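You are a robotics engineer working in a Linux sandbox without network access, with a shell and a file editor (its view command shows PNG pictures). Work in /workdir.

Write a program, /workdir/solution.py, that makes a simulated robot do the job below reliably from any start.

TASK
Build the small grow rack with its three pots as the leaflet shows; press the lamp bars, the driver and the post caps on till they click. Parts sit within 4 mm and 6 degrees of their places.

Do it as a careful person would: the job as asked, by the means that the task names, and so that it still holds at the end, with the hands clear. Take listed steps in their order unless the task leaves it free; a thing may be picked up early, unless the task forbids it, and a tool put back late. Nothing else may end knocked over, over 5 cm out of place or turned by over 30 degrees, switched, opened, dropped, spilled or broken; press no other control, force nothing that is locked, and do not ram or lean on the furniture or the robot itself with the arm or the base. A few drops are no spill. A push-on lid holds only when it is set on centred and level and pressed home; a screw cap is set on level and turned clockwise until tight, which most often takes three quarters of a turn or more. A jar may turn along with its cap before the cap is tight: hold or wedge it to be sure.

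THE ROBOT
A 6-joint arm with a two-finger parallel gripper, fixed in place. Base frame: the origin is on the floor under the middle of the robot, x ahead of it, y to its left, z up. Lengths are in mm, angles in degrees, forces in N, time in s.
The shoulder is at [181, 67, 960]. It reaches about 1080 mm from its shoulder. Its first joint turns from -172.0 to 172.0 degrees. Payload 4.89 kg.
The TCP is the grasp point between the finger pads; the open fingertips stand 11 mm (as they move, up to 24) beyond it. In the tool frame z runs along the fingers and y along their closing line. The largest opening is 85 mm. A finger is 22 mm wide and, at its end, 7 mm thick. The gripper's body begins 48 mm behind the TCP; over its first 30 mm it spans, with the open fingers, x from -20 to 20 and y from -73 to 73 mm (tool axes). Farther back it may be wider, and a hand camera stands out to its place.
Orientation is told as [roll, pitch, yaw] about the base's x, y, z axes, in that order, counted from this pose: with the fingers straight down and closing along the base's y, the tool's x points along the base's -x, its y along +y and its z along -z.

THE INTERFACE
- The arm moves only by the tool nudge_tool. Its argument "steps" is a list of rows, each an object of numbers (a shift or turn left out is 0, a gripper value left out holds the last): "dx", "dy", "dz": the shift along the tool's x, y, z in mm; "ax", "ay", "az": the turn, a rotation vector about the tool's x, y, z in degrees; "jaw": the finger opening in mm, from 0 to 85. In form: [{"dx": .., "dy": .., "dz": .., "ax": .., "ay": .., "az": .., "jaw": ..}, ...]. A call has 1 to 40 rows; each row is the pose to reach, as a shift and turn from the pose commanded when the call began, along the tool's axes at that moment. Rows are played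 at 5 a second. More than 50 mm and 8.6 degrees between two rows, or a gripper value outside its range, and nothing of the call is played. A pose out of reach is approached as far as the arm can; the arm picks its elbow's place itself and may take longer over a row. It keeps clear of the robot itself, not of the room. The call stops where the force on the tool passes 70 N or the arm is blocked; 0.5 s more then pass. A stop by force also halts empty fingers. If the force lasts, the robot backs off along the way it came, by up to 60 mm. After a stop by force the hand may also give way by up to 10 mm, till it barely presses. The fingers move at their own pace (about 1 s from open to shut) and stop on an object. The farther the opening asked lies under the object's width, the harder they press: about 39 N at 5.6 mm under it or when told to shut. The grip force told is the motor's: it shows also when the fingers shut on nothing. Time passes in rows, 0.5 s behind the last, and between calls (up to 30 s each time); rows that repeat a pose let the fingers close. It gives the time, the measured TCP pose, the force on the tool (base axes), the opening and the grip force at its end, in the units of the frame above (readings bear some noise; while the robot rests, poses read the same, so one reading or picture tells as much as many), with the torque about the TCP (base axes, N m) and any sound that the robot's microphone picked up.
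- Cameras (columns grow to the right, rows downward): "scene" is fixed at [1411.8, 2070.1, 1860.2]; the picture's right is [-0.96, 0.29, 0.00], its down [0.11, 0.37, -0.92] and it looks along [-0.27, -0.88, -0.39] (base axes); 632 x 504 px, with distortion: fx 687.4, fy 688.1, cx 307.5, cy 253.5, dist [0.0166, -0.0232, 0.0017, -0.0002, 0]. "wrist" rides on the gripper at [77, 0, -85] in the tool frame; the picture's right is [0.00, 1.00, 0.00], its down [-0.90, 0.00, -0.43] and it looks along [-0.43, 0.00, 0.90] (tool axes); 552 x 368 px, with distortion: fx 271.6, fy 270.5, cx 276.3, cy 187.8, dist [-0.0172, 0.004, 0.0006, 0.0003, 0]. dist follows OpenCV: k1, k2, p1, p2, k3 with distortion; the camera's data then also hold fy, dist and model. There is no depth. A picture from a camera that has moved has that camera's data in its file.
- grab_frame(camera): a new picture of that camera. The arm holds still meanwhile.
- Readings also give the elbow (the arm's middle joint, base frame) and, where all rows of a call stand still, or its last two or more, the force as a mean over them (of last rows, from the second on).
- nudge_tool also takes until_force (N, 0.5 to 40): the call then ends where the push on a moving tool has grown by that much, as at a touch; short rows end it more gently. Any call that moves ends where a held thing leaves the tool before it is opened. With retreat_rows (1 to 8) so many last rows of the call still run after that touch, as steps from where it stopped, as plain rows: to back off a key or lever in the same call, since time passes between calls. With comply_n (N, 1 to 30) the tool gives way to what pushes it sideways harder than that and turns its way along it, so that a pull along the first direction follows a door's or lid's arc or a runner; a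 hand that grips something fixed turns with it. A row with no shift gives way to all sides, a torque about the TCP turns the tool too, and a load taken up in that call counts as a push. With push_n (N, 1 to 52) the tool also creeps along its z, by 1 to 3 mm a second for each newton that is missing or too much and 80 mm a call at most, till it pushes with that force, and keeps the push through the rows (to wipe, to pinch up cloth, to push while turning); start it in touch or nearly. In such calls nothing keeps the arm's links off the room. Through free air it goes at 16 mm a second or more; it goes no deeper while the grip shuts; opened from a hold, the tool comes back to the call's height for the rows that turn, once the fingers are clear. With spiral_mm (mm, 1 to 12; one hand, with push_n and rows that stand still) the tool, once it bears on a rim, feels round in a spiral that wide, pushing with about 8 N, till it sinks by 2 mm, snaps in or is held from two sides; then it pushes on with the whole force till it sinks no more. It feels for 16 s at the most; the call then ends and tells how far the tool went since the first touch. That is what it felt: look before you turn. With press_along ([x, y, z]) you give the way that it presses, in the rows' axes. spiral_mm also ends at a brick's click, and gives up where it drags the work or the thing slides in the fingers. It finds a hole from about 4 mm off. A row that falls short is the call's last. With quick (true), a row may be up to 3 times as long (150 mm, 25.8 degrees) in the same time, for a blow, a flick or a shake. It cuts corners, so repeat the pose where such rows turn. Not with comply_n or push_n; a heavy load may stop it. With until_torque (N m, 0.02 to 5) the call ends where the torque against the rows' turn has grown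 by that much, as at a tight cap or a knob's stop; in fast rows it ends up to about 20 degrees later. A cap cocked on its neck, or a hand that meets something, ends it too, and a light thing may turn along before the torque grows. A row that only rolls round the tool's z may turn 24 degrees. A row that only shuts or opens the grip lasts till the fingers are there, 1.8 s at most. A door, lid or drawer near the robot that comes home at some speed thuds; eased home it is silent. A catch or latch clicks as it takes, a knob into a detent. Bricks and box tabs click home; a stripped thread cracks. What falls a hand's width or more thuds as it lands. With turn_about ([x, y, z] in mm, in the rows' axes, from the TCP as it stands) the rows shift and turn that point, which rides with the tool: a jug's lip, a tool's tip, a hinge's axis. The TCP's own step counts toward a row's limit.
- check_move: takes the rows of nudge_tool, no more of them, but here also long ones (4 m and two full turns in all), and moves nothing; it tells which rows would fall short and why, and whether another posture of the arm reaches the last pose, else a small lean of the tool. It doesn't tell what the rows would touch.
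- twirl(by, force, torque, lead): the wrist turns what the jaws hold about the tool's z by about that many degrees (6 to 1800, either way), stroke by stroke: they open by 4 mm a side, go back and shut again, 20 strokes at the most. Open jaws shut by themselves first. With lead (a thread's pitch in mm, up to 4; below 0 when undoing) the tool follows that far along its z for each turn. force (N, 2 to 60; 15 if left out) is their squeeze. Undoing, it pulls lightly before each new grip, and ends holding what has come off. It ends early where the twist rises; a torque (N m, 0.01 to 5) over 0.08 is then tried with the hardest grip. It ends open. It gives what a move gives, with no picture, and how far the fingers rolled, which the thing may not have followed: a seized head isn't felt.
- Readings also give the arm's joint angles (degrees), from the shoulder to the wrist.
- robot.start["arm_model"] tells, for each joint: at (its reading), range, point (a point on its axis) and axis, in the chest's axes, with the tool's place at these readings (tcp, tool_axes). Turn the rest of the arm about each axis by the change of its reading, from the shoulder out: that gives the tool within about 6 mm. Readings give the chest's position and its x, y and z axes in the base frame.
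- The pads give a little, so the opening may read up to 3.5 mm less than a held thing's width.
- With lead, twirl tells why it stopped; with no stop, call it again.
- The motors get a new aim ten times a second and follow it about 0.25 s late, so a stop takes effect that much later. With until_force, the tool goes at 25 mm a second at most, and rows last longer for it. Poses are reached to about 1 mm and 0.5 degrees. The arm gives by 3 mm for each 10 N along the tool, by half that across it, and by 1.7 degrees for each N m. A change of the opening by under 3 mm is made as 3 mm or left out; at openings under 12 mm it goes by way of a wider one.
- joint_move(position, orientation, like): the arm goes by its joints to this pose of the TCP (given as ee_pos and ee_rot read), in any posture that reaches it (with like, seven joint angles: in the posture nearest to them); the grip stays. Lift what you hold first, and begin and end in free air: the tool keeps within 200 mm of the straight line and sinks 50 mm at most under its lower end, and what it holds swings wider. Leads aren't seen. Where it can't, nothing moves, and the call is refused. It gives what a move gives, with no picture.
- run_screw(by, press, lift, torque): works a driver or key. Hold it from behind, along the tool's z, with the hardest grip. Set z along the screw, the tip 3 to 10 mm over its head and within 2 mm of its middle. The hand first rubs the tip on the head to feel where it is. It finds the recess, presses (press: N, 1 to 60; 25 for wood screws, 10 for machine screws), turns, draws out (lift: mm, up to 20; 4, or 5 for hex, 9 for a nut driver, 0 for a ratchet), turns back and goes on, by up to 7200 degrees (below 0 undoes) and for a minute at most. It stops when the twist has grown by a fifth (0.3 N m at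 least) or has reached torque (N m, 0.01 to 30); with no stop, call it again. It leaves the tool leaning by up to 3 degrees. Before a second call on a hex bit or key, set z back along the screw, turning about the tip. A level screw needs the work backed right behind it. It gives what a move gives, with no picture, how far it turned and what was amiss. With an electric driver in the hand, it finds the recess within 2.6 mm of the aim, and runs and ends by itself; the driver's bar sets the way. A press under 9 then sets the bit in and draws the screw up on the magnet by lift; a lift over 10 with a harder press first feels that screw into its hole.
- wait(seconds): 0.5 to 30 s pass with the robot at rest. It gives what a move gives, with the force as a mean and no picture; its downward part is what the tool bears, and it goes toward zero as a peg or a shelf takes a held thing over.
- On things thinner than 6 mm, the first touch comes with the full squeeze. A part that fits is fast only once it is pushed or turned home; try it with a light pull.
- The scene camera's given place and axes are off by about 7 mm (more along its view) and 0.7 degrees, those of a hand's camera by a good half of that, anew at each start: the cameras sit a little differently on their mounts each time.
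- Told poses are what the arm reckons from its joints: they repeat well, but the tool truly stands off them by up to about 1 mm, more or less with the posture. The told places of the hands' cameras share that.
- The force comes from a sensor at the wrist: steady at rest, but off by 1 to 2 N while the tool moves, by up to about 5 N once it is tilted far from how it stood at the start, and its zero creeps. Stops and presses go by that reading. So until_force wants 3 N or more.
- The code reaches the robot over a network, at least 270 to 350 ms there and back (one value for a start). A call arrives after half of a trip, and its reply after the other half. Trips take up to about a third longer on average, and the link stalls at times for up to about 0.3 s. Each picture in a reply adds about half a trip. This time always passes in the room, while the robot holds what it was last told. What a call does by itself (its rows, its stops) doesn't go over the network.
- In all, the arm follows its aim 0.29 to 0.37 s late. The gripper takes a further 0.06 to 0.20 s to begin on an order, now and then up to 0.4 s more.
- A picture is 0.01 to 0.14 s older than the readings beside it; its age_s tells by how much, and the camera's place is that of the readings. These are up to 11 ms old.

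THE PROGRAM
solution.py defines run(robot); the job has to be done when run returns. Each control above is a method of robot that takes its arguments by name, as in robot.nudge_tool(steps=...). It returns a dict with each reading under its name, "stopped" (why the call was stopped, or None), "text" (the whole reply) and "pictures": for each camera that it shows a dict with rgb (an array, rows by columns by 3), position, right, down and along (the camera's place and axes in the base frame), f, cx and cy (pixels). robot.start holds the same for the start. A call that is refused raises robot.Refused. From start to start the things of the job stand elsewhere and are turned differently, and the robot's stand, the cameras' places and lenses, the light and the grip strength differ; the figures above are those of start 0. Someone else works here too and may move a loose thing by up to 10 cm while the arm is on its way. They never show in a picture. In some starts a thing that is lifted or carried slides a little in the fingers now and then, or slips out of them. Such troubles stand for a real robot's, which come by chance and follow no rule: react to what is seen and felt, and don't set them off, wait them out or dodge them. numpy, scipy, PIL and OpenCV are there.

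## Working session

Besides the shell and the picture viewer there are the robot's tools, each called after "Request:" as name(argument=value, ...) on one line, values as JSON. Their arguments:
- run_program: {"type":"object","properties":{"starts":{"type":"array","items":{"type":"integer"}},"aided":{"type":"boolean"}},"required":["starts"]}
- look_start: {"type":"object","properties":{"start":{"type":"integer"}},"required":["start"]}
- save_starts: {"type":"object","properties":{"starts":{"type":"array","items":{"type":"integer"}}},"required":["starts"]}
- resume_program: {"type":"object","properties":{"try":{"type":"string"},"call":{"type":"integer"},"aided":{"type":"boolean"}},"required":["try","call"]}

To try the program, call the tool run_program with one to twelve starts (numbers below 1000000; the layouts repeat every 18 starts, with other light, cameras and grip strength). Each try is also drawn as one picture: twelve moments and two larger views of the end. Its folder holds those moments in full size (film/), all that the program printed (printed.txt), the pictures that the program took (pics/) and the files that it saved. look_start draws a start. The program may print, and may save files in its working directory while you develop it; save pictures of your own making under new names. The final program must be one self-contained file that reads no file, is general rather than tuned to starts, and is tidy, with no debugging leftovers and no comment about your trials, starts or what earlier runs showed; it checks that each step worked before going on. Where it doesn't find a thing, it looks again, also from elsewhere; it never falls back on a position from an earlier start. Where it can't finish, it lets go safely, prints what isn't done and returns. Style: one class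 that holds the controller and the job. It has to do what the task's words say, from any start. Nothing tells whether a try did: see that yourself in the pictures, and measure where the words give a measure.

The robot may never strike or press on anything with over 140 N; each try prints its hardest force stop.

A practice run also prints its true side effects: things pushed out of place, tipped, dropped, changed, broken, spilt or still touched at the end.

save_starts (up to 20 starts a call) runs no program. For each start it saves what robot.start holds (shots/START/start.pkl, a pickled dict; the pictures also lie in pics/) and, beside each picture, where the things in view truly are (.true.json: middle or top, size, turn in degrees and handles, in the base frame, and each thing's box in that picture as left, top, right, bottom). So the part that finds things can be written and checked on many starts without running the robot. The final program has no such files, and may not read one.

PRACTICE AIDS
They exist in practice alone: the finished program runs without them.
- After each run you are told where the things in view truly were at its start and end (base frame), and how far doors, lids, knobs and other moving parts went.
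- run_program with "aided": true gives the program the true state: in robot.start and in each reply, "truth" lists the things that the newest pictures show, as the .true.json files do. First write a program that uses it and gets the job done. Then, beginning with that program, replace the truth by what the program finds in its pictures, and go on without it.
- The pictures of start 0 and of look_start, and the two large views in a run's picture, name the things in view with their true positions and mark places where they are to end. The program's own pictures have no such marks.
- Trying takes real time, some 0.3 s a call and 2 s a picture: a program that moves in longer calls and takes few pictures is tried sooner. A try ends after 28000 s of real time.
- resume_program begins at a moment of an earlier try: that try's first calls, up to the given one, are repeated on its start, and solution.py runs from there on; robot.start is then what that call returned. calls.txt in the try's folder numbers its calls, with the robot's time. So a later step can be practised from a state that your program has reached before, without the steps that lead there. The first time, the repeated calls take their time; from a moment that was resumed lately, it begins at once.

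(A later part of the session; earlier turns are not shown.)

```bash
cd /workdir; cat src/a_head.py
```

```text
"""Builds the small grow rack: tray, pots, posts, collars, lamp frame, lamp bars, driver and caps.

Poses are 4 x 4 matrices in mm. A part's frame has its origin under its middle, x along its length
and z up. The rack's frame lies on the mat under the base shelf, x to the right as the robot sees it
and y away from the robot.
"""
from contextlib import suppress
from functools import lru_cache
from itertools import islice, product
from types import SimpleNamespace

import cv2
import numpy as np
from scipy.fft import fft2, ifft2
from scipy.ndimage import gaussian_filter, map_coordinates, maximum_filter
from scipy.spatial.transform import Rotation

X, Y, Z = np.eye(3)


def shift(x=0.0, y=0.0, z=0.0):
    pose = np.eye(4)
    pose[:3, 3] = x, y, z
    return pose


def turn(axis, degrees=1.0):
    pose = np.eye(4)
    pose[:3, :3] = cv2.Rodrigues(np.asarray(axis, float) * np.radians(degrees))[0]
    return pose


def inverse(pose):
    return np.linalg.inv(pose)


def apply(pose, points):
    return np.asarray(points, float) @ pose[:3, :3].T + pose[:3, 3]


def carry(pose, balls):
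    """Moves rows of position and radius."""
    return np.c_[apply(pose, balls[:, :3]), balls[:, 3]]


def rotation_vector(pose):
    return Rotation.from_matrix(pose[:3, :3]).as_rotvec(degrees=True)


def cross(a, b):
    return np.array([a[1] * b[2] - a[2] * b[1], a[2] * b[0] - a[0] * b[2], a[0] * b[1] - a[1] * b[0]])


def heading(vector):
    return np.degrees(np.arctan2(vector[1], vector[0]))


def angle(a, b):
    return np.degrees(np.arctan2(np.linalg.norm(cross(a, b)), np.dot(a, b)))


def ramp(value, low, high):
    return np.clip((value - low) / (high - low), 0, 1)


def box(x0, x1, y0, y1, z0, z1):
    return np.array([(x, y, z) for x in (x0, x1) for y in (y0, y1) for z in (z0, z1)], float)


def rounded(half_x, half_y, radius, z):
    """Points round a level rectangle with rounded corners, anticlockwise."""
    a = np.radians(np.arange(7.5, 360, 15))
    c, s = np.cos(a), np.sin(a)
    return np.c_[radius * c + np.sign(c) * (half_x - radius), radius * s + np.sign(s) * (half_y - radius),
                 np.full(len(a), float(z))]


def pillow(half_x, half_y, height, radius):
    """Points on a box that is rounded all over."""
    insets = [(radius * (1 - np.cos(a)), radius * (1 - np.sin(a))) for a in np.radians([0, 45, 90])]
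    return np.vstack([rounded(half_x - side, half_y - side, radius - side, z)
                      for side, up in insets for z in (up, height - up)])


def lathe(*profile):
    """Points on a round body, from (radius, height) pairs."""
    return np.vstack([rounded(r, r, r, z) for r, z in profile])


def edge(start, end, count, sign=0):
    """Samples of a straight edge as rows of point, direction and sign (1: its left side is the brighter)."""
    start, end = np.array(start, float), np.array(end, float)
    along = (np.arange(count)[:, None] + 0.5) / count
    direction = (end - start) / np.linalg.norm(end - start)
    return np.c_[start + along * (end - start), np.tile([*direction, sign], (count, 1))]


def circle(x, y, z, radius, sign=0, count=12):
    a = np.linspace(0, 2 * np.pi, count, endpoint=False)
    c, s, one = np.cos(a), np.sin(a), np.ones(count)
    return np.c_[x + radius * c, y + radius * s, z * one, -s, c, 0 * one, sign * one]


def tip_length(opening):
    """How far the fingertips stand beyond the TCP."""
    return 11 + 0.93 * (np.sqrt(57.15 ** 2 - (opening / 2 - 4.9) ** 2) - 43)


def finger_solids(opening):
    """Convex pieces of both fingers in the tool's frame."""
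    tip, half = tip_length(opening), opening / 2
    pieces = [box(-11, 11, half, half + 7.5, tip - 38, tip),
              box(-7, 7, half + 7, half + 13.5, tip - 38, tip - 6),
              np.vstack([box(-11, 11, half + 7, half + 8, tip - 38, tip - 16),
                         box(-14, 14, half + 2, half + 31, tip - 56, tip - 44)]),
              np.vstack([box(-20, 20, half + 1, half + 15, tip - 50, tip - 40), box(-20, 20, 5, 20, -85, -70)]),
              np.vstack([box(-14, 14, half + 18, half + 31, tip - 56, tip - 44), box(-14, 14, 30, 66, -90, -62)])]
    return pieces + [piece * [1, -1, 1] for piece in pieces]


def block(x0, x1, y0, y1, z0, z1, radius=0.0, pose=np.eye(4)):
    """An obstacle: a box with rounded upright edges, as (pose of its middle, half sizes, radius)."""
    low, high = np.minimum([x0, y0, z0], [x1, y1, z1]), np.maximum([x0, y0, z0], [x1, y1, z1])
    return pose @ shift(*(low + high) / 2), (high - low) / 2, radius


def disc(radius, z0, z1, x=0.0, y=0.0):
    return block(x - radius, x + radius, y - radius, y + radius, z0, z1, radius)


def skin(blocks):
    """Points all over some blocks, as rows of position and radius."""
    points = []
    for pose, half, radius in blocks:
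        grid = np.meshgrid(*(np.linspace(-h, h, int(2 * h / 12) + 2) for h in half))
        grid = np.stack(grid, -1).reshape(-1, 3)
        grid = grid[(abs(grid) > half - 0.01).any(1)]
        corner = np.maximum(abs(grid[:, :2]) - half[:2] + radius, 0)
        beyond = 1 - radius / np.maximum(np.linalg.norm(corner, axis=1, keepdims=True), radius + 1e-6)
        grid[:, :2] -= np.sign(grid[:, :2]) * corner * beyond
        points.append(apply(pose, grid))
    return np.pad(np.vstack(points), ((0, 0), (0, 1)))


@lru_cache(64)
def hand_balls(opening):
    """The fingers, the gripper and its camera as rows of position and radius in the tool's frame."""
    tip, half = tip_length(opening), opening / 2
    side = [(x, half + y, tip - z, 0) for x in (-11, -5.5, 0, 5.5, 11) for y in (0, 7.5) for z in (0, 7, 14, 22)]
    side += [(x, half + 3.7, tip - z, 0) for x in (-11, 11) for z in (2, 4.5, 9.5, 12, 16.5, 19)]
    side += [(x, half + 13.8, tip - z, 0) for x in (-7, 0, 7) for z in (5.5, 12, 19, 26)]
    side += [(x, half + y, tip - z, 8) for x in (-6, 6) for y, z in ((7, 33), (14, 42), (23, 51), (8, 50))]
    side += [(0, 22, -70, 20), (0, 46, -72, 20), (0, half / 2 + 32, tip - 68, 16), (80, 12, -98, 22)]
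    side += [(-45, 12, -87, 8), (-45, 12, -103, 8), (-50, 13, -128, 11), (-50, 13, -148, 11)]
    middle = [(0, 0, -70, 20), (0, 0, -112, 42), (0, 0, -150, 46), (0, 0, -195, 46), (50, 0, -118, 22),
              (-42, 0, -90, 11), (-48, 0, -132, 13)]
    return np.vstack([side, np.array(side) * [1, -1, 1, 1], middle])


def oblong(half_x, half_y, z, sign=0, share=1.0, pitch=4):
    """Samples of the middle share of the edges of a level rectangle, anticlockwise."""
    corners = np.array([(half_x, -half_y, z), (half_x, half_y, z), (-half_x, half_y, z), (-half_x, -half_y, z)])
    halves = (np.roll(corners, -1, 0) - corners) / 2
    return np.vstack([edge(a + half * (1 - share), a + half * (1 + share), int(2 * np.linalg.norm(half) / pitch), sign)
                      for a, half in zip(corners, halves)])


def stack(blocks):
    return [np.array(column) for column in zip(*blocks)]


def grips(width, low, tilts=(0, -8, 8, -16, 16, -24, 24), place=np.eye(4), cost=0.0):
    """Ways to take a part from its top and across y, at some tilts about y, with the pads down to the height low."""
    return [SimpleNamespace(width=width, cost=cost + abs(tilt) / 15, play=None, hover=10,
                            pose=place @ shift(z=low + 11 * abs(np.sin(np.radians(tilt)))) @ turn(Y, tilt) @ DOWN
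                            @ shift(z=-tip_length(width))) for tilt in tilts]


def slanting_grips(width, height, bites, slants=(35, 45, 55), place=np.eye(4), cost=0.0):
    """Ways to take a part so that it can be tipped about y, the fingertips a bite beyond a point on its axis."""
    return [SimpleNamespace(width=width, cost=cost + 3 + (bites[0] - bite) / 2, play=(0.8, 0.2, 1, 0.3, 1.5, 0.3),
                            pose=place @ shift(z=height) @ turn(Y, sign * slant) @ DOWN
                            @ shift(z=bite - tip_length(width)))
            for bite in bites for slant in slants for sign in ((1, -1) if slant % 180 else (1,))]


def attitudes(tilts, span=1, step=1):
    """For each angle that a part may be tipped over by, its orientations as it faces any way."""
    return [[turn(Z, yaw) @ turn(X, tilt) for yaw in range(0, span, step)] for tilt in tilts]


def face(middle, along, across, marked=False, contrast=0.15, dots=False):
    """A patch that is or isn't marked with ribs (or with coloured dots); along x across points out of the part."""
    a, b = np.meshgrid(np.linspace(-1, 1, 101), np.linspace(-1, 1, 15))
    normal = cross(along, across)
    return SimpleNamespace(points=middle + a[..., None] * along + b[..., None] * across, dots=dots,
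                           normal=normal / np.linalg.norm(normal), sign=1 if marked else -1, contrast=contrast)


def long_faces(half_x, half_y, height):
    """The ribbed top and the plain long sides of a box."""
    x, y, z, middle = half_x * X, (half_y - 3.5) * Y, (height / 2 - 3.5) * Z, height / 2 * Z
    return [face(2 * middle, x, y, True), face(middle - half_y * Y, x, z), face(middle + half_y * Y, x, -z)]


def make_shape(colour, solids, blocks, height, edges=(), turns=2, **more):
    """What the program knows of a kind of part.

    solids, edges, faces: what the camera sees of it; veil: what hides some of that; blocks: what the hand must avoid.
    turns: in so many turns about z it looks the same; rolls: turns about x that look nearly the same.
    area, attitudes: how much of its colour a small part shows (mm2) and how it may lie; plan: the edges of a long
    part as seen from above; sure: the share of its edges that must be seen.
    grips: for building it in; spare_grips: for moving or righting it; rests: tilts to leave it at, the best first.
    bridges: whether it stands steady across the mat's edge; slides, swings, play: how it may slip in the fingers.
    """
    points = skin(blocks)
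    length = max(points[:, 0].max() - 15, 0)
    usual = dict(lids=(), faces=(), veil=None, plan_colour=None, area=None, sure=0.5, rolls=(), attitudes=[np.eye(4)],
                 grips=[], spare_grips=[], rests=(0,), bridges=False,
                 slides=(-6, -3, 3, 6, 9), swings=(-12, 12), play=(0.3, 0.3, 0.5, 0.3, 0.5, 0.3),
                 core=np.linspace((-length, 0, height / 2), (length, 0, height / 2), 9))
    shape = SimpleNamespace(
        colour=colour, solids=solids, blocks=blocks, skin=points, hull=points[:, :3], height=height,
        size=np.ptp(points, axis=0).max(), middle=np.array([0, 0, height / 2]), edges=list(edges),
        turns=[turn(Z, 360 * k / turns) for k in range(turns)], **{**usual, **more})
    for grip in shape.grips + shape.spare_grips:
        x, _, z = apply(inverse(grip.pose), shape.hull).T
        grip.slant = angle(grip.pose[:3, 2], -Z)
        grip.hover = tip_length(grip.width) - z[abs(x) < 18].min() + 10
    return shape


def tray_shape():
    walls = [block(-112.5, 112.5, s * 40, s * 42.5, 0, 20) for s in (-1, 1)]
    walls += [block(s * 110, s * 112.5, -42.5, 42.5, 0, 20) for s in (-1, 1)]
    return make_shape("lime", [np.vstack([rounded(110.6, 40.3, 5, 0), rounded(112.5, 42.5, 5, 20)])],
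                      walls + [block(-111, 111, -41, 41, 0, 4)], 20, plan=oblong(113, 43, 14), plan_colour="lime",
                      sure=0.45, grips=grips(2.5, 6, place=shift(y=-41)) + grips(2.5, 6, place=shift(y=41)),
                      swings=(-6, 6), play=(0.5, 0.5, 2, 3, 2, 0.5))


def pot_shape(colour):
    plants = block(-21, 21, -21, 21, 48, 68)
    steps = [block(-half, half, -half, half, 10.5 * k, 10.5 * (k + 1), 4)
             for k, half in enumerate((22, 23.3, 24.6, 26))]
    return make_shape(colour, [np.vstack([rounded(21, 21, 4, 0), rounded(26, 26, 4, 42)])],
                      steps + [block(-25, 25, -25, 25, 42, 66, 4)], 42, turns=4, veil=stack([plants]),
                      lids=[(Z, oblong(24.4, 24.4, 42, -1, 0.85, 2))], area=(150, 9000), sure=0.2,
                      attitudes=attitudes([0], 90, 10) + attitudes([83.2], 360, 15), grips=grips(52, 22),
                      spare_grips=slanting_grips(52, 32, (14, 10), (35, 45, 55, 83, 110)), slides=DEEP_SLIDES)


def post_shape():
    return make_shape("chrome", [lathe((6, 0), (6, 174)), lathe((9, 133), (9, 136))],
                      [disc(6, 0, 174), disc(9, 133, 137)], 174, turns=24,
                      lids=[(Z, circle(0, 0, 174, 5.8, count=30)), (Z, circle(0, 0, 136, 9, count=40))],
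                      core=np.linspace(40 * Z, 160 * Z, 9), plan=oblong(87, 4.5, 11), plan_colour="chrome",
                      attitudes=[turn(Y, 88.7)], rolls=(180,),
                      faces=[face(z * Z + 6 * out, 4 * cross(Z, out), 7 * Z, z > 87)
                             for z in (134.5, 39.5) for out in (X, Y, -X, -Y)],
                      grips=grips(12, 141) + slanting_grips(12, 90, (-1, -2.5), (40, 45, 50)),
                      spare_grips=[grip for z in (90, 65, 115, 38, 155, 12)
                                   for grip in slanting_grips(12, z, (5, 2.5), (90, 70, 110), cost=abs(z - 90) / 40)],
                      rests=(88.7,),
                      slides=range(3, 31, 3), swings=(), play=(0.1, 0.1, 1, 0.05, 0.05, 0.05))


def collar_shape():
    return make_shape("black", [lathe((13.5, 0), (13.5, 3.5)), lathe((11.5, 3.5), (9.2, 20.7))],
                      [disc(13.5, 0, 3.5), disc(10.8, 3.5, 21)], 21, turns=24, area=(250, 1500), sure=0.45,
                      lids=[(Z, circle(0, 0, 20.7, 6.5, -1))],
                      attitudes=attitudes([0, 180]) + attitudes([30, 101.7], 360, 30), grips=grips(22, 5.5),
                      spare_grips=(slanting_grips(21, 13, (1, -1)) + slanting_grips(27, 2, (6, 4), (125, 135, 145))
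                                   + slanting_grips(27, 2, (8,), (100, 180))),
                      rests=(0, 101.7))


def frame_shape():
    solids, edges = [], []
    blocks = [block(-96, 96, -18.5, 18.5, 16, 19)]
    for s in (-1, 1):
        solids.append(box(30.8, 33.3, -18.3, 18.3, 19, 25) * [s, 1, 1])
        edges.append(edge((s * 114, -18, 19), (s * 114, 18, 19), 6))
        blocks += [block(s * 96, s * 114, -60, 60, 16, 25), block(s * 15, s * 33, -18.5, 18.5, 19, 25),
                   block(-135, 135, s * 60.3, s * 63.7, 2, 18), block(s * 133.3, s * 136.7, -62, 62, 2, 18)]
        for k in (-1, 1):
            solids += [wall * [s, k, 1] for wall in (
                box(15.2, 33.3, 15.8, 18.3, 19, 25), box(110.7, 113.2, 22.7, 49.3, 19, 25),
                box(97.2, 113.2, 46.8, 49.3, 19, 25), box(97.2, 113.2, 22.7, 25.2, 19, 25))]
            edges += [edge((s * 36, k * 18.5, 19), (s * 92, k * 18.5, 19), 12),
                      edge((s * 96, k * 22, 19), (s * 96, k * 56, 19), 6),
                      edge((s * 98, k * 60, 19), (s * 112, k * 60, 19), 3),
                      circle(s * 135, k * 62, 19, 13.8), circle(s * 135, k * 62, 19, 10.1)]
            blocks.append(disc(15, 0, 19, s * 135, k * 62))
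    rails = [edge((-115, y, 19), (115, y, 19), 12) for y in (-62, 62)]
    return make_shape("black", solids, blocks, 25, edges, plan=np.vstack(edges + rails), sure=0.4,
                      grips=grips(37, 3), spare_grips=grips(66.6, 19.3, range(-32, 33, 8), turn(Z, 90)), bridges=True,
                      swings=(-14, -6, 6, 14), play=(0.5, 0.3, 1, 0.5, 2, 0.3))


def bar_shape():
    sides = [shift(z=8) @ turn(X, roll) for roll in (90, -90)]
    lids = [(Z, oblong(109.8, 9.8, 15.2, 1))]
    for side in sides:
        rim = oblong(109.8, 7.8, 10, 1)
        lids.append((side[:3, 2], np.c_[apply(side, rim[:, :3]), rim[:, 3:6] @ side[:3, :3].T, rim[:, 6]]))
    off_centre = [grip for x in (-35, 35, -70, 70, -98, 98)
                  for width, place in ((20, np.eye(4)), (16, sides[0]), (16, sides[1]))
                  for grip in grips(width, 3, (0, -16, 16), shift(x) @ place, 4 + abs(x) / 25)]
    lamps = [face(0 * Z, 85 * X, -6.5 * Y, True, 0.2, True), face(16 * Z, 85 * X, 6.5 * Y, False, 0.2, True)]
    return make_shape("pale", [pillow(110, 10, 16, 1.1)], [block(-110, 110, -10, 10, 0, 16)], 16,
                      lids=lids, plan=oblong(110, 10.5, 16), plan_colour="white",
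                      attitudes=[np.eye(4), turn(X, 90)], faces=long_faces(85, 10, 16) + lamps, rolls=(90, 180, 270),
                      grips=grips(20, 3) + grips(20, 7.5, cost=1) + grips(20, 11.3, (0,), cost=4),
                      spare_grips=grips(16, 2.5, place=sides[0]) + grips(16, 2.5, place=sides[1]) + off_centre,
                      rests=(0, 40, -40), swings=(-6, 6), play=(0.3, 0.3, 1, 0.5, 1, 0.3))


def driver_shape():
    return make_shape("yellow", [pillow(30, 15, 28, 2.6)], [block(-30, 30, -15, 15, 0, 28)], 28, area=(700, 6000),
                      attitudes=attitudes([0], 180, 10) + [[turn(Z, yaw) @ turn(Y, 90) for yaw in range(0, 90, 10)]],
                      faces=long_faces(24, 15, 28) + [face(0 * Z, 24 * X, -11.5 * Y)], rolls=(90, 180, 270),
                      grips=grips(60, 8, place=turn(Z, 90)) + grips(30, 9) + grips(30, 17.5, cost=2),
                      spare_grips=(slanting_grips(60, 14, (4, 1), (35, 45, 55, 90, 125, 135, 145, 180), turn(Z, 90))
                                   + slanting_grips(30, 14, (3,), (35, 45, 55, 90))
                                   + slanting_grips(28, 0, (5,), (0, 180), shift(z=14) @ turn(X, 90))),
                      rests=(0, 90, -90), slides=DEEP_SLIDES)


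def cap_shape():
    return make_shape("green", [lathe((9.8, 0), (9.8, 15.8), (8.3, 17.3))], [disc(10, 0, 17)], 17, turns=24,
                      area=(120, 1100), attitudes=attitudes([0]) + attitudes([30], 360, 30) + attitudes([90], 180, 20),
                      faces=[face(0 * Z, 2 * X, -8 * Y, True, 0.35), face(17.3 * Z, 2 * X, 8 * Y, False, 0.35)],
                      rolls=(180,), grips=grips(19.6, 3),
                      spare_grips=(slanting_grips(19.6, 8.6, (1, -0.5, -2), (35, 45, 55, 125, 135, 145))
                                   + slanting_grips(19.6, 12, (-1,), (45, 55))
                                   + slanting_grips(19.6, 8.6, (5.5,), (180,))
                                   + [grip for z in (8.6, 4.6, 12.6) for grip in slanting_grips(19.6, z, (5.5,), (90,))]
                                   + slanting_grips(17.3, 0, (6, 3), (0,), shift(z=8.6) @ turn(X, 90))
                                   + slanting_grips(17.3, 0, (6, 3), (0,), shift(z=8.6) @ turn(X, -90))),
                      rests=(0, 90))


def base_shape():
    corners = np.array([(122.4, -59, 24), (122.4, 59, 24), (-122.4, 59, 24), (-122.4, -59, 24)])
    edges = [edge(0.9 * a + 0.1 * b, 0.1 * a + 0.9 * b, 20, 1) for a, b in zip(corners, np.roll(corners, -1, 0))]
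    blocks = [block(-137, 137, -64, 64, 0, 24)]
    for x, y in SOCKETS:
        edges += [circle(x, y, 32.3, 11.8), circle(x, y, 30.2, 6.4, -1)]
        blocks.append(disc(12.5, 0, 32.5, x, y))
    return make_shape("white", [], blocks, 24, edges)


DOWN = turn(Y, 180)
DEEP_SLIDES = (-6, -3, 4, 8, 12, 16)
SOCKETS = ((135, 62), (135, -62), (-135, 62), (-135, -62))
HOLDER = ((-215, -130), (-215, -65), (-215, 0), (-215, 65))
MAT = (-437, 445, -223, 107)
BENCH = (-760, 720, -262, 440)
PLAN = (-760, 720, -310, 330)
BENCH_LEVEL = -8
CEILING = 400
PAN_RANGE = (-106, 30)
# Where to try a part that doesn't go in (x, y), and how much higher than expected it may then sit.
PROBES = ((0, 0, 0), (0, 0, 1.5), (0, 2.2, 0), (0, -2.2, 0), (2.2, 0, 0), (-2.2, 0, 0), (0, 0, 2.5))
ATTEMPTS = 7
USUAL_MAT_HEIGHT = 748
MAT_COLOUR = np.array([95, 122, 160])

# Soft limits (none, full, full, none) of hue, saturation and value, once the mat has MAT_COLOUR.
COLOURS = {
    "lime": ((88, 93, 108, 116), (0.55, 0.75, 2, 3), (30, 50, 999, 1000)),
    "green": ((108, 116, 148, 165), (0.25, 0.38, 0.8, 0.9), (25, 45, 999, 1000)),
    "yellow": ((36, 41, 62, 68), (0.4, 0.58, 2, 3), (60, 90, 999, 1000)),
    "orange": ((-15, -3, 34, 40), (0.15, 0.35, 2, 3), (45, 70, 999, 1000)),
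    "purple": ((255, 268, 296, 310), (0.3, 0.42, 2, 3), (25, 40, 999, 1000)),
    "blue": ((216, 220, 240, 250), (0.55, 0.68, 2, 3), (25, 40, 999, 1000)),
    "black": (None, (-2, -1, 0.55, 0.75), (-2, -1, 55, 135)),
    "white": (None, (-2, -1, 0.12, 0.25), (135, 215, 999, 1000)),
    "pale": (None, (-2, -1, 0.2, 0.32), (70, 110, 999, 1000)),
    "mat": ((195, 205, 222, 232), (0.15, 0.25, 0.55, 0.65), (45, 70, 999, 1000)),
}

SHAPES = {"base": base_shape(), "tray": tray_shape(), "kale pot": pot_shape("orange"),
          "shiso pot": pot_shape("purple"), "radish pot": pot_shape("blue"), "post": post_shape(),
          "collar": collar_shape(), "frame": frame_shape(), "bar": bar_shape(), "driver": driver_shape(),
          "cap": cap_shape()}
PARTS = {"frame": 1, "tray": 1, "kale pot": 1, "shiso pot": 1, "radish pot": 1, "bar": 2, "driver": 1, "collar": 4,
         "cap": 4, "post": 4}

HOLDER_LOOK = ((-215, -35, 70), 340, 160, 30)
# Where to look (x, y, heading of the look) for parts that the first survey has missed.
FURTHER_LOOKS = (((330, -80, 170), (130, 110, 160), (-130, 110, 160), (-330, -80, 10)),
                 ((-170, 90, 20), (0, -200, 0), (170, 90, 20), (520, -60, 20), (-520, -60, 160)))

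# The area that a post may fall into, and the looks at it that later pictures are compared with.
WATCHED = (-400, 300, -262, 240)
WATCHING_LOOKS = [((x, y, 0), 330, azimuth, slant) for x, y, azimuth, slant in (
    (-170, -110, 90, 15), (-150, 0, 140, 20), (-60, 110, 160, 20), (40, -90, 90, 15), (0, 120, 20, 20),
    (-170, 90, 60, 25))]

# What stands fast round the rack: bench, mat, post holder, the two rests of the lamp bars, wall shelf.
STATION = ([block(*BENCH, -50, BENCH_LEVEL), block(*MAT, -20, 0), block(-230, -200, -152, 87, 0, 25)]
           + [block(x - 4, x + 4, -200, -114.5, 0, 7) for x in (-70, 70)]
           + [block(-900, 900, 30, 500, 610, 700)])
FINISHED_RACK = [block(-150, 150, -77, 77, 0, 200)]
# Where parts may stand as long as they haven't been seen.
UNCHARTED = [block(*BENCH[:2], BENCH[2], -80, 0, 75), block(170, 720, -80, 130, 0, 75),
             block(-760, -170, -80, 130, 0, 75), block(-230, -200, -145, 80, 0, 185)]


def step(name, carrier, place, entry, clicks=False):
    """A step of the leaflet: a kind of part, the step whose part carries it, and its place on that part.

    entry is the height over its place at which the part may meet a rim.
    """
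    return SimpleNamespace(name=name, carrier=carrier, place=place, entry=entry, clicks=clicks)


LEAFLET = {
    "tray": step("tray", "base", shift(z=24), 6),
    "kale pot": step("kale pot", "tray", shift(-74, 0, 4), 20),
    "shiso pot": step("shiso pot", "tray", shift(0, 0, 4), 20),
    "radish pot": step("radish pot", "tray", shift(74, 0, 4), 20),
    **{f"post {k + 1}": step("post", "base", shift(x, y, 6), 27) for k, (x, y) in enumerate(SOCKETS)},
    **{f"collar {k + 1}": step("collar", f"post {k + 1}", shift(z=137), 38) for k in range(4)},
    "frame": step("frame", "base", shift(z=145.5), 35),
    **{f"bar {k + 1}": step("bar", "frame", shift(0, y, 19), 6, True) for k, y in enumerate((36, -36))},
    "driver": step("driver", "frame", shift(z=19), 6, True),
    **{f"cap {k + 1}": step("cap", "frame", shift(x, y, 24.5), 10.5, True) for k, (x, y) in enumerate(SOCKETS)},
}


class RackBuilder:
    """The controller and the job."""

    Failed = type("Failed", (Exception,), {})

    def __init__(self, robot):
        self.robot = robot
        self.reading = robot.start
        self.world = np.eye(4)
        self.commanded = self.tool
        self.jaw = 85.0
        self.clicked = False
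        self.doubt = 1.0
        self.parts = []
        self.base = self.add_part("base", np.eye(4), built_in=True)
        self.done = {"base": self.base}
        self.uncharted = UNCHARTED
        self.background = [block(*BENCH[:2], 130, 440, 0, 250)]
        self.held = None
        self.strictness = 1.0
        self.reference = []
        self.phantoms = []
        self.snags = []
        self.gain = np.ones(3)
        self.mount_error = np.eye(4)
        self.finger_margin = 25
        picture = robot.start["pictures"]["wrist"]
        self.mount = inverse(self.tool) @ self.camera_pose(picture)
        self.links = self.measure_arm(robot.start["arm_model"], robot.start["chest position"])
```

```bash
cd /workdir; cat src/b_motion.py src/f_handle.py
```

```text
    # ---------------------------------------------------------------- the arm

    @property
    def tool(self):
        """The measured pose of the TCP."""
        pose = shift(*self.reading["ee_pos"])
        pose[:3, :3] = Rotation.from_euler("xyz", self.reading["ee_rot"], degrees=True).as_matrix()
        return self.world @ pose @ DOWN

    @property
    def aim(self):
        """The commanded pose of the TCP, from which rows count."""
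        return self.world @ self.commanded

    @property
    def force(self):
        return self.world[:3, :3] @ self.reading["wrist_force"]

    @staticmethod
    def measure_arm(model, chest):
        """The arm's axis and link lengths."""
        point, axis = np.array(model["point"]), np.array(model["axis"])
        flat = point - np.outer(point @ axis[1], axis[1])
        wrist = point[6] + axis[6] * ((point[5] - point[6]) @ axis[6])
        side = (wrist - point[0]) @ axis[1]
        return SimpleNamespace(
            foot=point[0] + chest, upper=np.linalg.norm(flat[3] - flat[1]), fore=np.linalg.norm(flat[4] - flat[3]),
            side=side, link=abs((wrist - point[4]) @ axis[5]), hand=np.linalg.norm(wrist - model["tcp"]))

    def posture(self, pose, reserve=10):
        """The arm's links for a pose of the TCP, as rows of position and radius; None if it is out of reach."""
        arm, pose = self.links, inverse(self.world) @ pose
        wrist = pose[:3, 3] - arm.hand * pose[:3, 2] - arm.foot
        spread = np.hypot(*wrist[:2])
        if spread < 260 + reserve or pose[2, 2] > -0.35:
            return None
        pan = np.arctan2(wrist[1], wrist[0]) - np.arcsin(arm.side / spread)
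        if not PAN_RANGE[0] < np.degrees(pan) < PAN_RANGE[1]:
            return None
        out, across = np.array([np.cos(pan), np.sin(pan), 0]), np.array([-np.sin(pan), np.cos(pan), 0])
        link = cross(pose[:3, 2], across)
        link /= np.linalg.norm(link)
        corner = wrist - arm.link * link
        end = corner - arm.side * across
        span = np.linalg.norm(end)
        roll = np.degrees(np.arctan2(-link @ pose[:3, 1], -link @ pose[:3, 0]))
        near_stand = end[2] < reserve - 70 and end @ out < 320 + reserve
        if near_stand or not 200 < span < arm.upper + arm.fore - reserve or abs(roll) > 172 - 0.3 * reserve:
            return None
        lift = (np.arctan2(end[2], end @ out)
                + np.arccos((span ** 2 + arm.upper ** 2 - arm.fore ** 2) / (2 * span * arm.upper)))
        elbow = arm.upper * (np.cos(lift) * out + np.sin(lift) * Z)
        joints = [wrist, (wrist + corner) / 2, corner, (corner + end) / 2, *np.linspace(end, elbow, 7)]
        return np.c_[apply(self.world, np.array(joints) + arm.foot), np.full(len(joints), 58.0)]

    def lean_and_twist(self, pose):
        """An orientation as a lean from straight down and a twist, counted the way that the wrist can go."""
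        axis = cross(-Z, pose[:3, 2])
        lean = axis / (np.linalg.norm(axis) + 1e-9) * angle(-Z, pose[:3, 2])
        twist = heading((turn(-lean) @ pose @ DOWN)[:3, 0])
        wrist = pose[:3, 3] - self.links.hand * pose[:3, 2] - apply(self.world, self.links.foot)
        middle = heading(wrist) - np.degrees(np.arcsin(min(1.0, self.links.side / np.hypot(*wrist[:2]))))
        return np.array([*lean, middle + (twist - middle + 180) % 360 - 180])

    def between(self, start, end, step, degrees=7.5):
        """Poses along a straight move, without its start."""
        a, b = self.lean_and_twist(start), self.lean_and_twist(end)
        turning = np.linalg.norm(b[:3] - a[:3]) + abs(b[3] - a[3])
        count = int(max(np.linalg.norm(end[:3, 3] - start[:3, 3]) / step, turning / degrees)) + 1
        poses = []
        for k in np.arange(1, count + 1) / count:
            mixed = a + k * (b - a)
            poses.append(shift(*(start + k * (end - start))[:3, 3]) @ turn(mixed[:3]) @ turn(Z, mixed[3]) @ DOWN)
        return poses

    def call(self, control, **arguments):
        try:
            return control(**arguments)
        except self.robot.Refused as refusal:
            raise self.Failed(f"a call was refused ({refusal})") from refusal

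    def play(self, poses, **options):
        """Sends poses as rows. Tells whether all of them were played."""
        while poses:
            origin = self.aim
            steps = [inverse(origin) @ pose for pose in poses[:40]]
            rows = [dict(zip(("dx", "dy", "dz", "ax", "ay", "az", "jaw"),
                             map(float, (*step[:3, 3], *rotation_vector(step), self.jaw)))) for step in steps]
            self.note(self.call(self.robot.nudge_tool, steps=rows, **options))
            self.commanded = inverse(self.world) @ poses[len(rows) - 1]
            if self.reading["stopped"]:
                on_line = "row's line" in self.reading["stopped"]
                self.commanded = inverse(self.world) @ (self.nearest_on([origin, *poses[:40]], self.tool)
                                                        if on_line else self.tool)
                self.doubt = 3.0
                return False
            poses = poses[40:]
        return True

    @staticmethod
    def nearest_on(path, pose):
        """The pose on a path that lies nearest to a pose."""
        poses = np.concatenate([np.linspace(a, b, 21) for a, b in zip(path, path[1:])])
        best = poses[np.argmin(np.linalg.norm((poses - pose)[:, :3] * [50, 50, 50, 1], axis=(1, 2)))].copy()
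        best[:3, :3] = Rotation.from_matrix(best[:3, :3]).as_matrix()
        return best

    def note(self, reading):
        self.reading = reading
        self.clicked |= any(line.startswith("heard") and ("snap" in line or "click" in line)
                            for line in reading["text"].splitlines())

    def move(self, *stops, step=45.0):
        """Goes through free air by straight lines, pausing at each corner."""
        poses, start = [], self.aim
        for stop in stops:
            poses += self.between(start, stop, step) + [stop]
            start = stop
        if not self.play(poses):
            raise self.Failed(self.reading["stopped"].split(";")[0])
        if np.linalg.norm(self.tool[:3, 3] - self.aim[:3, 3]) > 8:
            self.commanded, self.doubt = inverse(self.world) @ self.tool, 10.0
            raise self.Failed("the arm fell short of a pose")
        self.track_aim()

    def track_aim(self):
        """The commanded pose isn't told, so its estimate is drawn toward where the free tool comes to rest."""
        share, error = self.doubt / (self.doubt + 1), inverse(self.aim) @ self.tool
        self.commanded = self.commanded @ shift(*error[:3, 3] * share) @ turn(rotation_vector(error), share)
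        self.doubt = share + 0.05

    def feel(self, way, limit, step=2.0):
        """Shifts the tool slowly until it is pushed back with limit N. Tells whether it met something."""
        start = self.aim
        if self.play(self.between(start, shift(*way) @ start, step), until_force=limit):
            return False
        if "as much as was asked" not in self.reading["stopped"]:
            raise self.Failed(self.reading["stopped"].split(";")[0])
        return True

    def set_jaw(self, opening):
        opening = float(np.clip(opening, 0, 85))
        if opening != self.jaw:
            self.jaw = opening
            self.play([self.aim] * 2)

    # ---------------------------------------------------------------- keeping clear

    def obstacles(self, without=(), extra=None):
        """The blocks of the station, of the parts and (unless extra is given) of uncharted space, stacked."""
        blocks = STATION + self.background + (self.uncharted if extra is None else extra)
        for part in self.parts:
            if part is not self.held and not any(part is other for other in without):
                blocks += [(part.pose @ pose, half, radius) for pose, half, radius in part.shape.blocks]
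        return stack(blocks)

    @staticmethod
    def gaps(balls, obstacles):
        """How far each ball (a row of position and radius) is from the obstacles, up to 30 mm."""
        poses, halves, radii = obstacles
        middle = balls[:, :3].mean(0)
        size = (np.linalg.norm(balls[:, :3] - middle, axis=1) + balls[:, 3]).max()
        gaps = abs(np.einsum("mi,mij->mj", middle - poses[:, :3, 3], poses[:, :3, :3])) - halves
        near = np.linalg.norm(np.maximum(gaps, 0), axis=1) < size + 30
        if not near.any():
            return np.full(len(balls), 30.0)
        poses, halves, radii = poses[near], halves[near], radii[near, None]
        q = abs((balls[:, :3] - poses[:, None, :3, 3]) @ poses[:, :3, :3]) - halves[:, None]
        x, y, z = q[..., 0] + radii, q[..., 1] + radii, q[..., 2]
        flat = np.hypot(np.maximum(x, 0), np.maximum(y, 0)) + np.minimum(np.maximum(x, y), 0) - radii
        gaps = np.hypot(np.maximum(flat, 0), np.maximum(z, 0)) + np.minimum(np.maximum(flat, z), 0)
        return np.minimum(30.0, gaps.min(0) - balls[:, 3])

    def clearance(self, balls, obstacles):
        return self.gaps(balls, obstacles).min()

    @staticmethod
    def hidden(points, eye, obstacles):
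        """For each point, whether an obstacle stands between it and the eye."""
        poses, halves, radii = obstacles
        halves = (halves - np.c_[radii, radii, 0 * radii] * 0.12)[:, None]
        starts = (points - poses[:, None, :3, 3]) @ poses[:, :3, :3]
        ways = (eye - points) @ poses[:, :3, :3] + 1e-9
        a, b = (-halves - starts) / ways, (halves - starts) / ways
        skip = 3 / np.linalg.norm(eye - points, axis=1)
        return (np.maximum(np.minimum(a, b).max(2), skip) < np.minimum(np.maximum(a, b).min(2), 1)).any(0)

    def room(self, pose, balls, obstacles):
        """The clearance of the arm and of balls that ride with the tool; far below 0 if out of reach."""
        arm = self.posture(pose, 6)
        if arm is None:
            return -999.0
        return min(self.clearance(carry(pose, balls), obstacles), self.clearance(arm, obstacles))

    def rise(self, pose, balls, obstacles):
        """Poses that lift the tool step by step, giving way to obstacles and to the limit of the arm's reach."""
        def ease(pose):
            return min(self.room(pose, balls, obstacles), 22) - 30 * (self.posture(pose, 12) is None)

        path = [pose]
        while path[-1][2, 3] < CEILING:
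            best = shift(z=12) @ path[-1]
            if ease(best) < 22:
                sides = [shift(*apply(turn(Z, way), size * X)) @ best for size in (5, 12) for way in range(0, 360, 45)]
                best = max([best, *sides], key=lambda pose: ease(pose) - 0.1 * np.linalg.norm((pose - best)[:3, 3]))
            path.append(best)
        return path

    @staticmethod
    def corners(path):
        """The poses at which a path bends or ends."""
        path = [b for a, b in zip([0, *path], path) if not np.allclose(a, b, atol=0.01)]
        return [b for a, b, c in zip(path, path[1:], path[2:]) if not np.allclose(b - a, c - b, atol=0.01)] + path[-1:]

    def routes(self, start, goal, balls, obstacles):
        """Lists of stops from one pose to another, the shortest first. They cross well above all loose parts."""
        tallest = max([0] + [part.shape.hull[:, 2].max() for part in self.loose()
                             if part.name != "post" and part is not self.held])
        lowest = tallest + 10 + max(np.max(balls[:, 3] - balls[:, :3] @ end[2, :3]) for end in (start, goal))
        lower_end = min(start[2, 3], goal[2, 3])
        if lower_end > lowest or np.linalg.norm((goal - start)[:2, 3]) < 30:
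            yield [goal]
        rises, routes = [self.rise(end, balls, obstacles) for end in (start, goal)], []
        for height in np.arange(max(lowest, lower_end), CEILING, 24):
            up, down = (self.corners([pose for pose in path if pose[2, 3] < height + 12] or path[:1]) for path in rises)
            detours = [[]]
            for y in (-130, -220):
                first, last = (shift(y=min(0.0, y - pose[1, 3])) @ pose for pose in (up[-1], down[-1]))
                detours += [[first], [last], [first, last]]
                detours += [[first, shift(x) @ last, shift(x) @ down[-1]] for x in (-70, 70)]
                detours += [[shift(x) @ up[-1], shift(x) @ first, last] for x in (-70, 70)]
            routes += [[start, *up, *detour, *down[::-1], goal] for detour in detours]
        routes.sort(key=lambda route: np.sum(np.linalg.norm(np.diff(route, axis=0)[:, :3, 3], axis=1) + 10))
        yield from map(self.corners, routes)

    def find_route(self, goal):
        """Stops that lead to a pose over or round whatever is in the way, with what the hand holds, or None."""
        start, obstacles = self.aim, self.obstacles()
        balls = hand_balls(self.reading["width"])
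        if self.held:
            balls = np.vstack([balls, carry(self.held.grip, self.held.shape.skin)])
        ends = [(end[:3, 3], self.clearance(carry(end, balls), obstacles) if end is start and self.posture(end) is None
                 else self.room(end, balls, obstacles)) for end in (start, goal)]
        if ends[1][1] <= 0:
            return None
        known = {}

        def lack(a, b):
            """By how much a stretch comes too near to things; near the route's ends it may be as near as they are."""
            key, worst = a.tobytes() + b.tobytes(), 0.0
            for pose in () if key in known else self.between(a, b, 15, 6):
                wanted = min(20.0, *(room - 1 + (0.12 - min(room, 0) / 60) * np.linalg.norm(pose[:3, 3] - at)
                                     for at, room in ends))
                worst = max(worst, (wanted - self.room(pose, balls, obstacles)) / max(wanted, 2))
                if worst > 0.75:
                    break
            return known.setdefault(key, worst)

        best, least = None, 0.75
        for route in self.routes(start, goal, balls, obstacles):
            stretches = list(zip((start, *route), route))
            if all(lack(*stretch) < least for stretch in stretches):
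                best, least = route, max(lack(*stretch) for stretch in stretches) - 0.1
                if least < 0:
                    break
        return best

    def travel(self, goal):
        route = self.find_route(goal)
        if route is None:
            raise self.Failed("no free way for the arm")
        self.move(*route, step=30 if self.held else 45)

    # ---------------------------------------------------------------- measuring a part

    def look_round(self, shape, pose, azimuths=(35, 145), slant=30):
        point = apply(pose, shape.middle + 50 * Z * self.stands(shape, pose))
        return self.look((point, 140 + 0.45 * shape.size, azimuth, slant) for azimuth in azimuths)

    def inspect(self, part):
        """Finds a loose part anew in close pictures."""
        shape, middle = part.shape, apply(part.pose, part.shape.middle)
        views = self.look_round(shape, part.pose)
        if not self.stands(shape, part.pose):
< truncated lines 285-302 >
...(*pose[:3, 3]) @ turn(Z, heading(pose[:3, 0])))
        if angle(pose[:3, 2], Z) < 8 and abs(level[2, 3] - pose[2, 3]) < 5:
            level, level_met = self.fit(views, shape, level, (2, 2, 0.3, 0.05, 0.05, 2), (4, 3, 3))
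            if level_met > met - 0.06:
                return level, level_met
        return pose, met

    def orient(self, views, shape, pose):
        """Of the like-looking ways that a part may lie, the one that its outline, height and patterns agree with."""
        def likelihood(option):
            return option[1] - self.afloat(shape, option[0]) + 0.15 * self.pattern_match(views, shape, option[0])

        options = [self.refine(views, shape, pose)]
        options += [self.refine(views, shape, self.rolled(shape, options[0][0], roll)) for roll in shape.rolls]
        dbg('ORIENT', *[x for pose, met in options for x in (pose, met, self.pattern_match(views, shape, pose), likelihood((pose, met)))])
        return max((option for option in options if option[0][2, 2] > -0.7 or shape.area), key=likelihood)[0]

    def pattern_match(self, views, shape, pose):
        """How well the faces that should be plain or patterned are so, from -1 to 1."""
        total, weights = 0.0, 0.5
        for view in views:
            for side in shape.faces:
                points = apply(pose, side.points)
                facing = np.cos(np.radians(angle(pose[:3, :3] @ side.normal, view.pose[:3, 3] - points.mean((0, 1)))))
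                pixels = self.project(view, points)
                glaring = self.sample(view.raw.min(2), pixels).mean(0) > 240
                seen = (self.sample(view.free, pixels).min(0) > 0.9) & ~glaring
                if facing > 0.35 and seen.mean() > 0.4:
                    rgb = self.sample(view.rgb, pixels)[:, seen]
                    values = rgb.max(2) + 1
                    if side.dots:
                        contrast = np.ptp(np.percentile(((rgb[..., 0] - rgb[..., 2]) / values).max(0), (20, 90)))
                    else:
                        contrast = np.percentile(np.ptp(values, axis=0) / values.max(0), 65)
                    total += facing * side.sign * np.clip(1.5 * (contrast / side.contrast - 1), -1, 1)
                    weights += facing
        return total / weights

    def review_grip(self, bumped=False):
        """Measures how the held part sits in the fingers, where it may have slid, or swung if it was bumped."""
        part, shape = self.held, self.held.shape
        self.check_hold()
        view = self.snap()
        down, pads = -view.tool[2, :3] * [1, 0, 1], shift(z=tip_length(part.width) - 6)
        slips = [shift(*down * slide) for slide in shape.slides]
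        slips += [pads @ turn(Y, swing) @ inverse(pads) for swing in shape.swings if bumped]
        axes, options = view.tool @ turn(Y, heading(part.taken[[2, 0], 2] + (1e-3, 0))), []
        guesses = [(0, 1, part.taken), (0.04, 1, part.grip)] + [(0.12, 2, slip @ part.taken) for slip in slips]
        for doubt, looseness, guess in guesses:
            spread = np.array(part.plan.grip.play or shape.play) * looseness
            pose, met = self.fit([view], shape, view.tool @ guess, spread, (5, 3, 3), axes, True)
            options.append((met - doubt, inverse(view.tool) @ pose))
        part.grip = max([(0.25, part.grip), *options], key=lambda option: option[0])[1]
        dbg('GRIP', part.name, part.grip[:3, 3] - part.taken[:3, 3], rotation_vector(part.grip @ inverse(part.taken)), np.array([o[0] for o in options]))

    def check_hold(self):
        if self.reading["width"] < self.held.width - max(1.5, 0.2 * self.held.width):
            raise self.Failed(f"the {self.held.name} has slipped out")

    # ---------------------------------------------------------------- choosing a grip

    def strain(self, pose, grip, obstacles, lift, bearable=np.inf):
        """The cost of taking or leaving something with the tool at a pose, and the opening to do it with."""
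        best, margin = (np.inf, None), 0.5 - 8 * (1 - self.strictness)
        awkward = angle(pose[:3, 2], -Z) / 15 + abs(heading(pose[:3, 0]) % 360 - 270) / 200
        awkward += 4 * sum(np.linalg.norm((pose - snag)[:3] * [20, 20, 20, 1]) < 4 for snag in self.snags)
        if pose[2, 2] > -0.5 or awkward > bearable:
            return best
        arms = [self.posture(end) for end in (pose, pose @ shift(z=-grip.hover), shift(z=lift) @ pose)]
        if any(arm is None for arm in arms) or self.clearance(np.vstack(arms), obstacles) < 2:
            return best
        shut = np.vstack([carry(pose, hand_balls(grip.width)), arms[0]])
        if any(self.clearance(shut + [0, 0, z, 0], obstacles) < margin for z in np.linspace(0, lift, 4)):
            return best
        for gap in (8, 5, 3):
            opening = min(grip.width + 2 * gap, 85)
            way_in = [carry(pose @ shift(z=-back), hand_balls(opening)) for back in np.linspace(0, grip.hover, 3)]
            if awkward + (8 - gap) / 4 < min(best[0], bearable):
                gaps = np.r_[self.gaps(shut, obstacles), self.gaps(np.vstack(way_in), obstacles)]
                if gaps.min() > margin:
                    tightness = (8 - gap) / 4 + 2 * ramp(gaps.min(), 3, 0) + np.sum(ramp(gaps, 8, 0) ** 2) / 10
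                    best = min(best, (awkward + tightness, opening))
        return best

    def best_turn(self, shape, poses, grip, obstacles, lift):
        """Of some poses of a part and their like-looking turns, the best for a grip: cost, opening and pose."""
        best = np.inf, None, None
        options = [pose @ like for pose in poses for like in shape.turns if abs((pose @ like @ grip.pose)[2, 1]) < 0.8]
        for pose in sorted(options, key=lambda pose: (pose @ grip.pose)[1, 0]):
            cost, opening = self.strain(pose @ grip.pose, grip, obstacles, lift, best[0])
            if cost < best[0]:
                best = cost, opening, pose
        return best

    @staticmethod
    def lift(shape):
        """How far a part goes straight up before it is carried off."""
        return 20 if shape.height < 100 else 40

    def takes(self, shape, pose, grips, obstacles):
        """The ways to take a part at a pose, the best first."""
        ways = []
        for grip in grips:
            cost, opening, start = self.best_turn(shape, [pose], grip, obstacles, self.lift(shape))
            if cost < np.inf:
                ways.append(SimpleNamespace(cost=cost + grip.cost, grip=grip, start=start, opening=opening))
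        return sorted(ways, key=lambda way: way.cost)

    def plan(self, part, takes, goals, lift):
        """The best of some ways to take a part that also brings it to one of some goals, or None."""
        obstacles, best = self.obstacles([part]), None
        for take in takes:
            if best is None or take.cost < best.total:
                cost, release, end = self.best_turn(part.shape, goals, take.grip, obstacles, lift)
                if take.cost + cost < (best.total if best else np.inf):
                    best = SimpleNamespace(**vars(take), total=take.cost + cost, end=end, release=release)
        return best

    def handy(self, part, pose):
        """Whether a part at a pose will be easy to take or to right, even beside the finished rack."""
        shape, tilt = part.shape, angle(pose[:3, 2], Z)
        grips = shape.grips + [grip for grip in shape.spare_grips if grip.slant < tilt - 20 or part.name == "bar"]
        takes = self.takes(shape, pose, grips, self.obstacles([part, *self.loose("post")], FINISHED_RACK))
        return bool(takes) and takes[0].cost < (4 if tilt < 45 else 10)

    def plan_relay(self, part):
        """The best way to bring a part to a free spot on the mat, as nearly upright as can be, or None."""
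        shape, tilt = part.shape, angle(part.pose[:3, 2], Z)
        takes = self.takes(shape, part.pose, shape.grips + shape.spare_grips, self.obstacles([part]))
        obstacles = self.obstacles([part], FINISHED_RACK)
        spots = [np.array([x, y, 0.0]) for x in range(MAT[0] + 37, MAT[1], 30) for y in range(MAT[2] + 33, 60, 30)]
        spots.sort(key=lambda spot: np.linalg.norm(spot - part.pose[:3, 3]))
        rests = [turn(X, rest) for rest in shape.rests if rest == shape.rests[0] or abs(rest) < tilt - 30]
        if tilt > 45 and part.name != "post":
            rests.append(shift(*-part.pose[:3, 3]) @ part.pose)
        for rest in rests if takes else ():
            lean = angle(rest[:3, 2], Z)
            falls = 10 < lean < 60
            plans, tried = [], 0
            for spot in spots:
                goals = (self.lay(shape, shift(*spot) @ turn(Z, yaw) @ rest)
                         for yaw in range(0, 360 if lean else 360 // len(shape.turns), 30))
                goals = [shift(z=3 * falls) @ goal for goal in goals if self.has_room(shape, goal, obstacles)]
                goals = [goal for goal in goals if falls or self.handy(part, goal)]
                if goals:
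                    tried += 1
                    plans += filter(None, [self.plan(part, takes, goals, 30)])
                if tried > 30 or len(plans) > 3:
                    break
            if plans:
                return min(plans, key=lambda plan: plan.total)
        return None

    def has_room(self, shape, pose, obstacles):
        """Whether a part would lie steady at a pose, with free space all round it."""
        points = apply(pose, shape.hull[::3])
        ground = self.ground(points + [[[-8, -8, 0]], [[8, 8, 0]]])
        if ground.max() != 0 or ground.min() < 0 and not shape.bridges or points[:, 1].min() < BENCH[2] + 20:
            return False
        points[:, 2] = 22
        return self.clearance(np.c_[points, np.full(len(points), 20)], obstacles) > 0

    # ---------------------------------------------------------------- taking and leaving

    def pick(self, part, plan):
        """Takes a part and lifts it. A grip that doesn't get hold of it stays noted as a snag."""
        dbg('PLAN', plan.total, plan.grip.pose, plan.start, plan.end, plan.opening, plan.release)
        target = plan.start @ plan.grip.pose
        self.snags.append(target)
        self.set_jaw(plan.opening)
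        self.travel(target @ shift(z=-plan.grip.hover))
        if not self.stands(part.shape, part.pose):
            pose, met = self.fit([self.snap()], part.shape, plan.start, (2, 2, 0.3, 0.1, 0.1, 1), (8, 4, 3))
            dbg('HOVER', part.name, plan.start, pose, met)
            if met < 0.4 * part.shape.sure:
                raise self.Failed(f"the {part.name} has been moved")
        if all(self.feel(target[:3, 3] - self.aim[:3, 3], 6, step) for step in (4, 2)):
            raise self.Failed(f"the fingers met something on their way to the {part.name}")
        self.set_jaw(0)
        if abs(self.reading["width"] - plan.grip.width) > min(4, 0.6 * plan.grip.width):
            raise self.Failed(f"the fingers missed the {part.name}")
        self.snags.pop()
        nominal = inverse(plan.grip.pose)
        offset = apply(inverse(self.tool), target[:3, 3]) * [1, 0, 1]
        part.grip = part.taken = shift(*offset) @ nominal
        self.held, part.width, part.plan = part, self.reading["width"], plan
        self.move(shift(z=self.lift(part.shape)) @ self.aim, step=8)
        self.review_grip()
        sag = self.lift(part.shape) - self.height_over(plan.start)
        if sag > 5:
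            self.move(shift(z=sag) @ self.aim, step=8)

    def height_over(self, goal):
        return apply(self.tool @ self.held.grip, self.held.shape.middle)[2] - apply(goal, self.held.shape.middle)[2]

    def insert(self, goal, entry, clicks=False):
        """Lowers the held part into its place; entry is the height over it at which it may meet a rim."""
        part = self.held
        self.travel(shift(z=entry + 25) @ goal @ inverse(part.grip))
        self.clicked = False
        for k, (x, y, slack) in enumerate(PROBES):
            self.review_grip(bumped=k > 0)
            self.move(shift(x, y, entry + 6) @ goal @ inverse(part.grip), step=10)
            self.feel(-(entry + 12) * Z, 6, 1.5)
            dbg('DOWN', part.name, inverse(goal) @ self.tool @ part.grip)
            if clicks and self.height_over(goal) < entry - 1.5 + 2 * slack:
                self.press(self.height_over(goal) + 2)
                dbg('PRESS', part.name, inverse(goal) @ self.tool @ part.grip, self.clicked)
            elif 3 < self.height_over(goal) < entry - 4:
                self.feel(-(self.height_over(goal) + 6) * Z, 14, 1.5)
                dbg('DOWN2', part.name, inverse(goal) @ self.tool @ part.grip)
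            self.check_hold()
            if self.height_over(goal) < 3 + slack * (not clicks) or clicks and self.clicked:
                return
            self.move(shift(z=entry + 8 - self.height_over(goal)) @ self.aim, step=8)
        raise self.Failed(f"the {part.name} won't go into its place")

    def press(self, way):
        """Presses down over a way, harder and harder, until a click is heard."""
        bottom = self.tool[2, 3] - way
        for force in (14, 24, 38):
            if not self.clicked:
                self.feel((bottom - 0.35 * force - self.aim[2, 3]) * Z, force, 1)
                dbg('STAGE', force, self.tool[2, 3] - bottom, self.clicked)

    def press_home(self, part):
        """Presses a part that lies in its place with the shut fingers until it clicks."""
        reach = part.shape.core[-1, 0]
        tips = grips(0, part.shape.height + 2)
        for x in (0, reach * 0.8, -reach * 0.8) if reach > 30 else (0, 0):
            takes = self.takes(part.shape, part.pose @ shift(x), tips, self.obstacles([part]))
            if takes and not self.clicked:
                above = shift(z=10) @ takes[0].start @ takes[0].grip.pose
                self.set_jaw(0)
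                self.travel(above)
                self.press(18)
                dbg('FINGER', part.name, self.tool, self.clicked)
                self.move(shift(z=30) @ above, step=15)
        if not self.clicked:
            raise self.Failed(f"the {part.name} hasn't clicked")

    def put_down(self, goal):
        """Lowers the held part until it bears on the mat."""
        part = self.held
        self.travel(shift(z=30) @ goal @ inverse(part.grip))
        self.review_grip()
        self.move(shift(z=12) @ goal @ inverse(part.grip), step=10)
        self.feel(-20 * Z, 4, 1.5)
        dbg('PUT', part.name, goal, self.tool @ part.grip)

    def let_go(self, opening):
        """Opens the fingers and draws them back; from a part that is to fall over they go nearly level."""
        part, self.held = self.held, None
        part.pose = self.tool @ part.grip
        self.set_jaw(opening)
        back = -part.plan.grip.hover * self.aim[:3, 2]
        if 25 < angle(part.pose[:3, 2], Z) < 60:
            self.move(shift(*back[:2], 3) @ self.aim, step=4)
            back = back[2] * Z
        self.move(shift(*back) @ self.aim, step=8)
```

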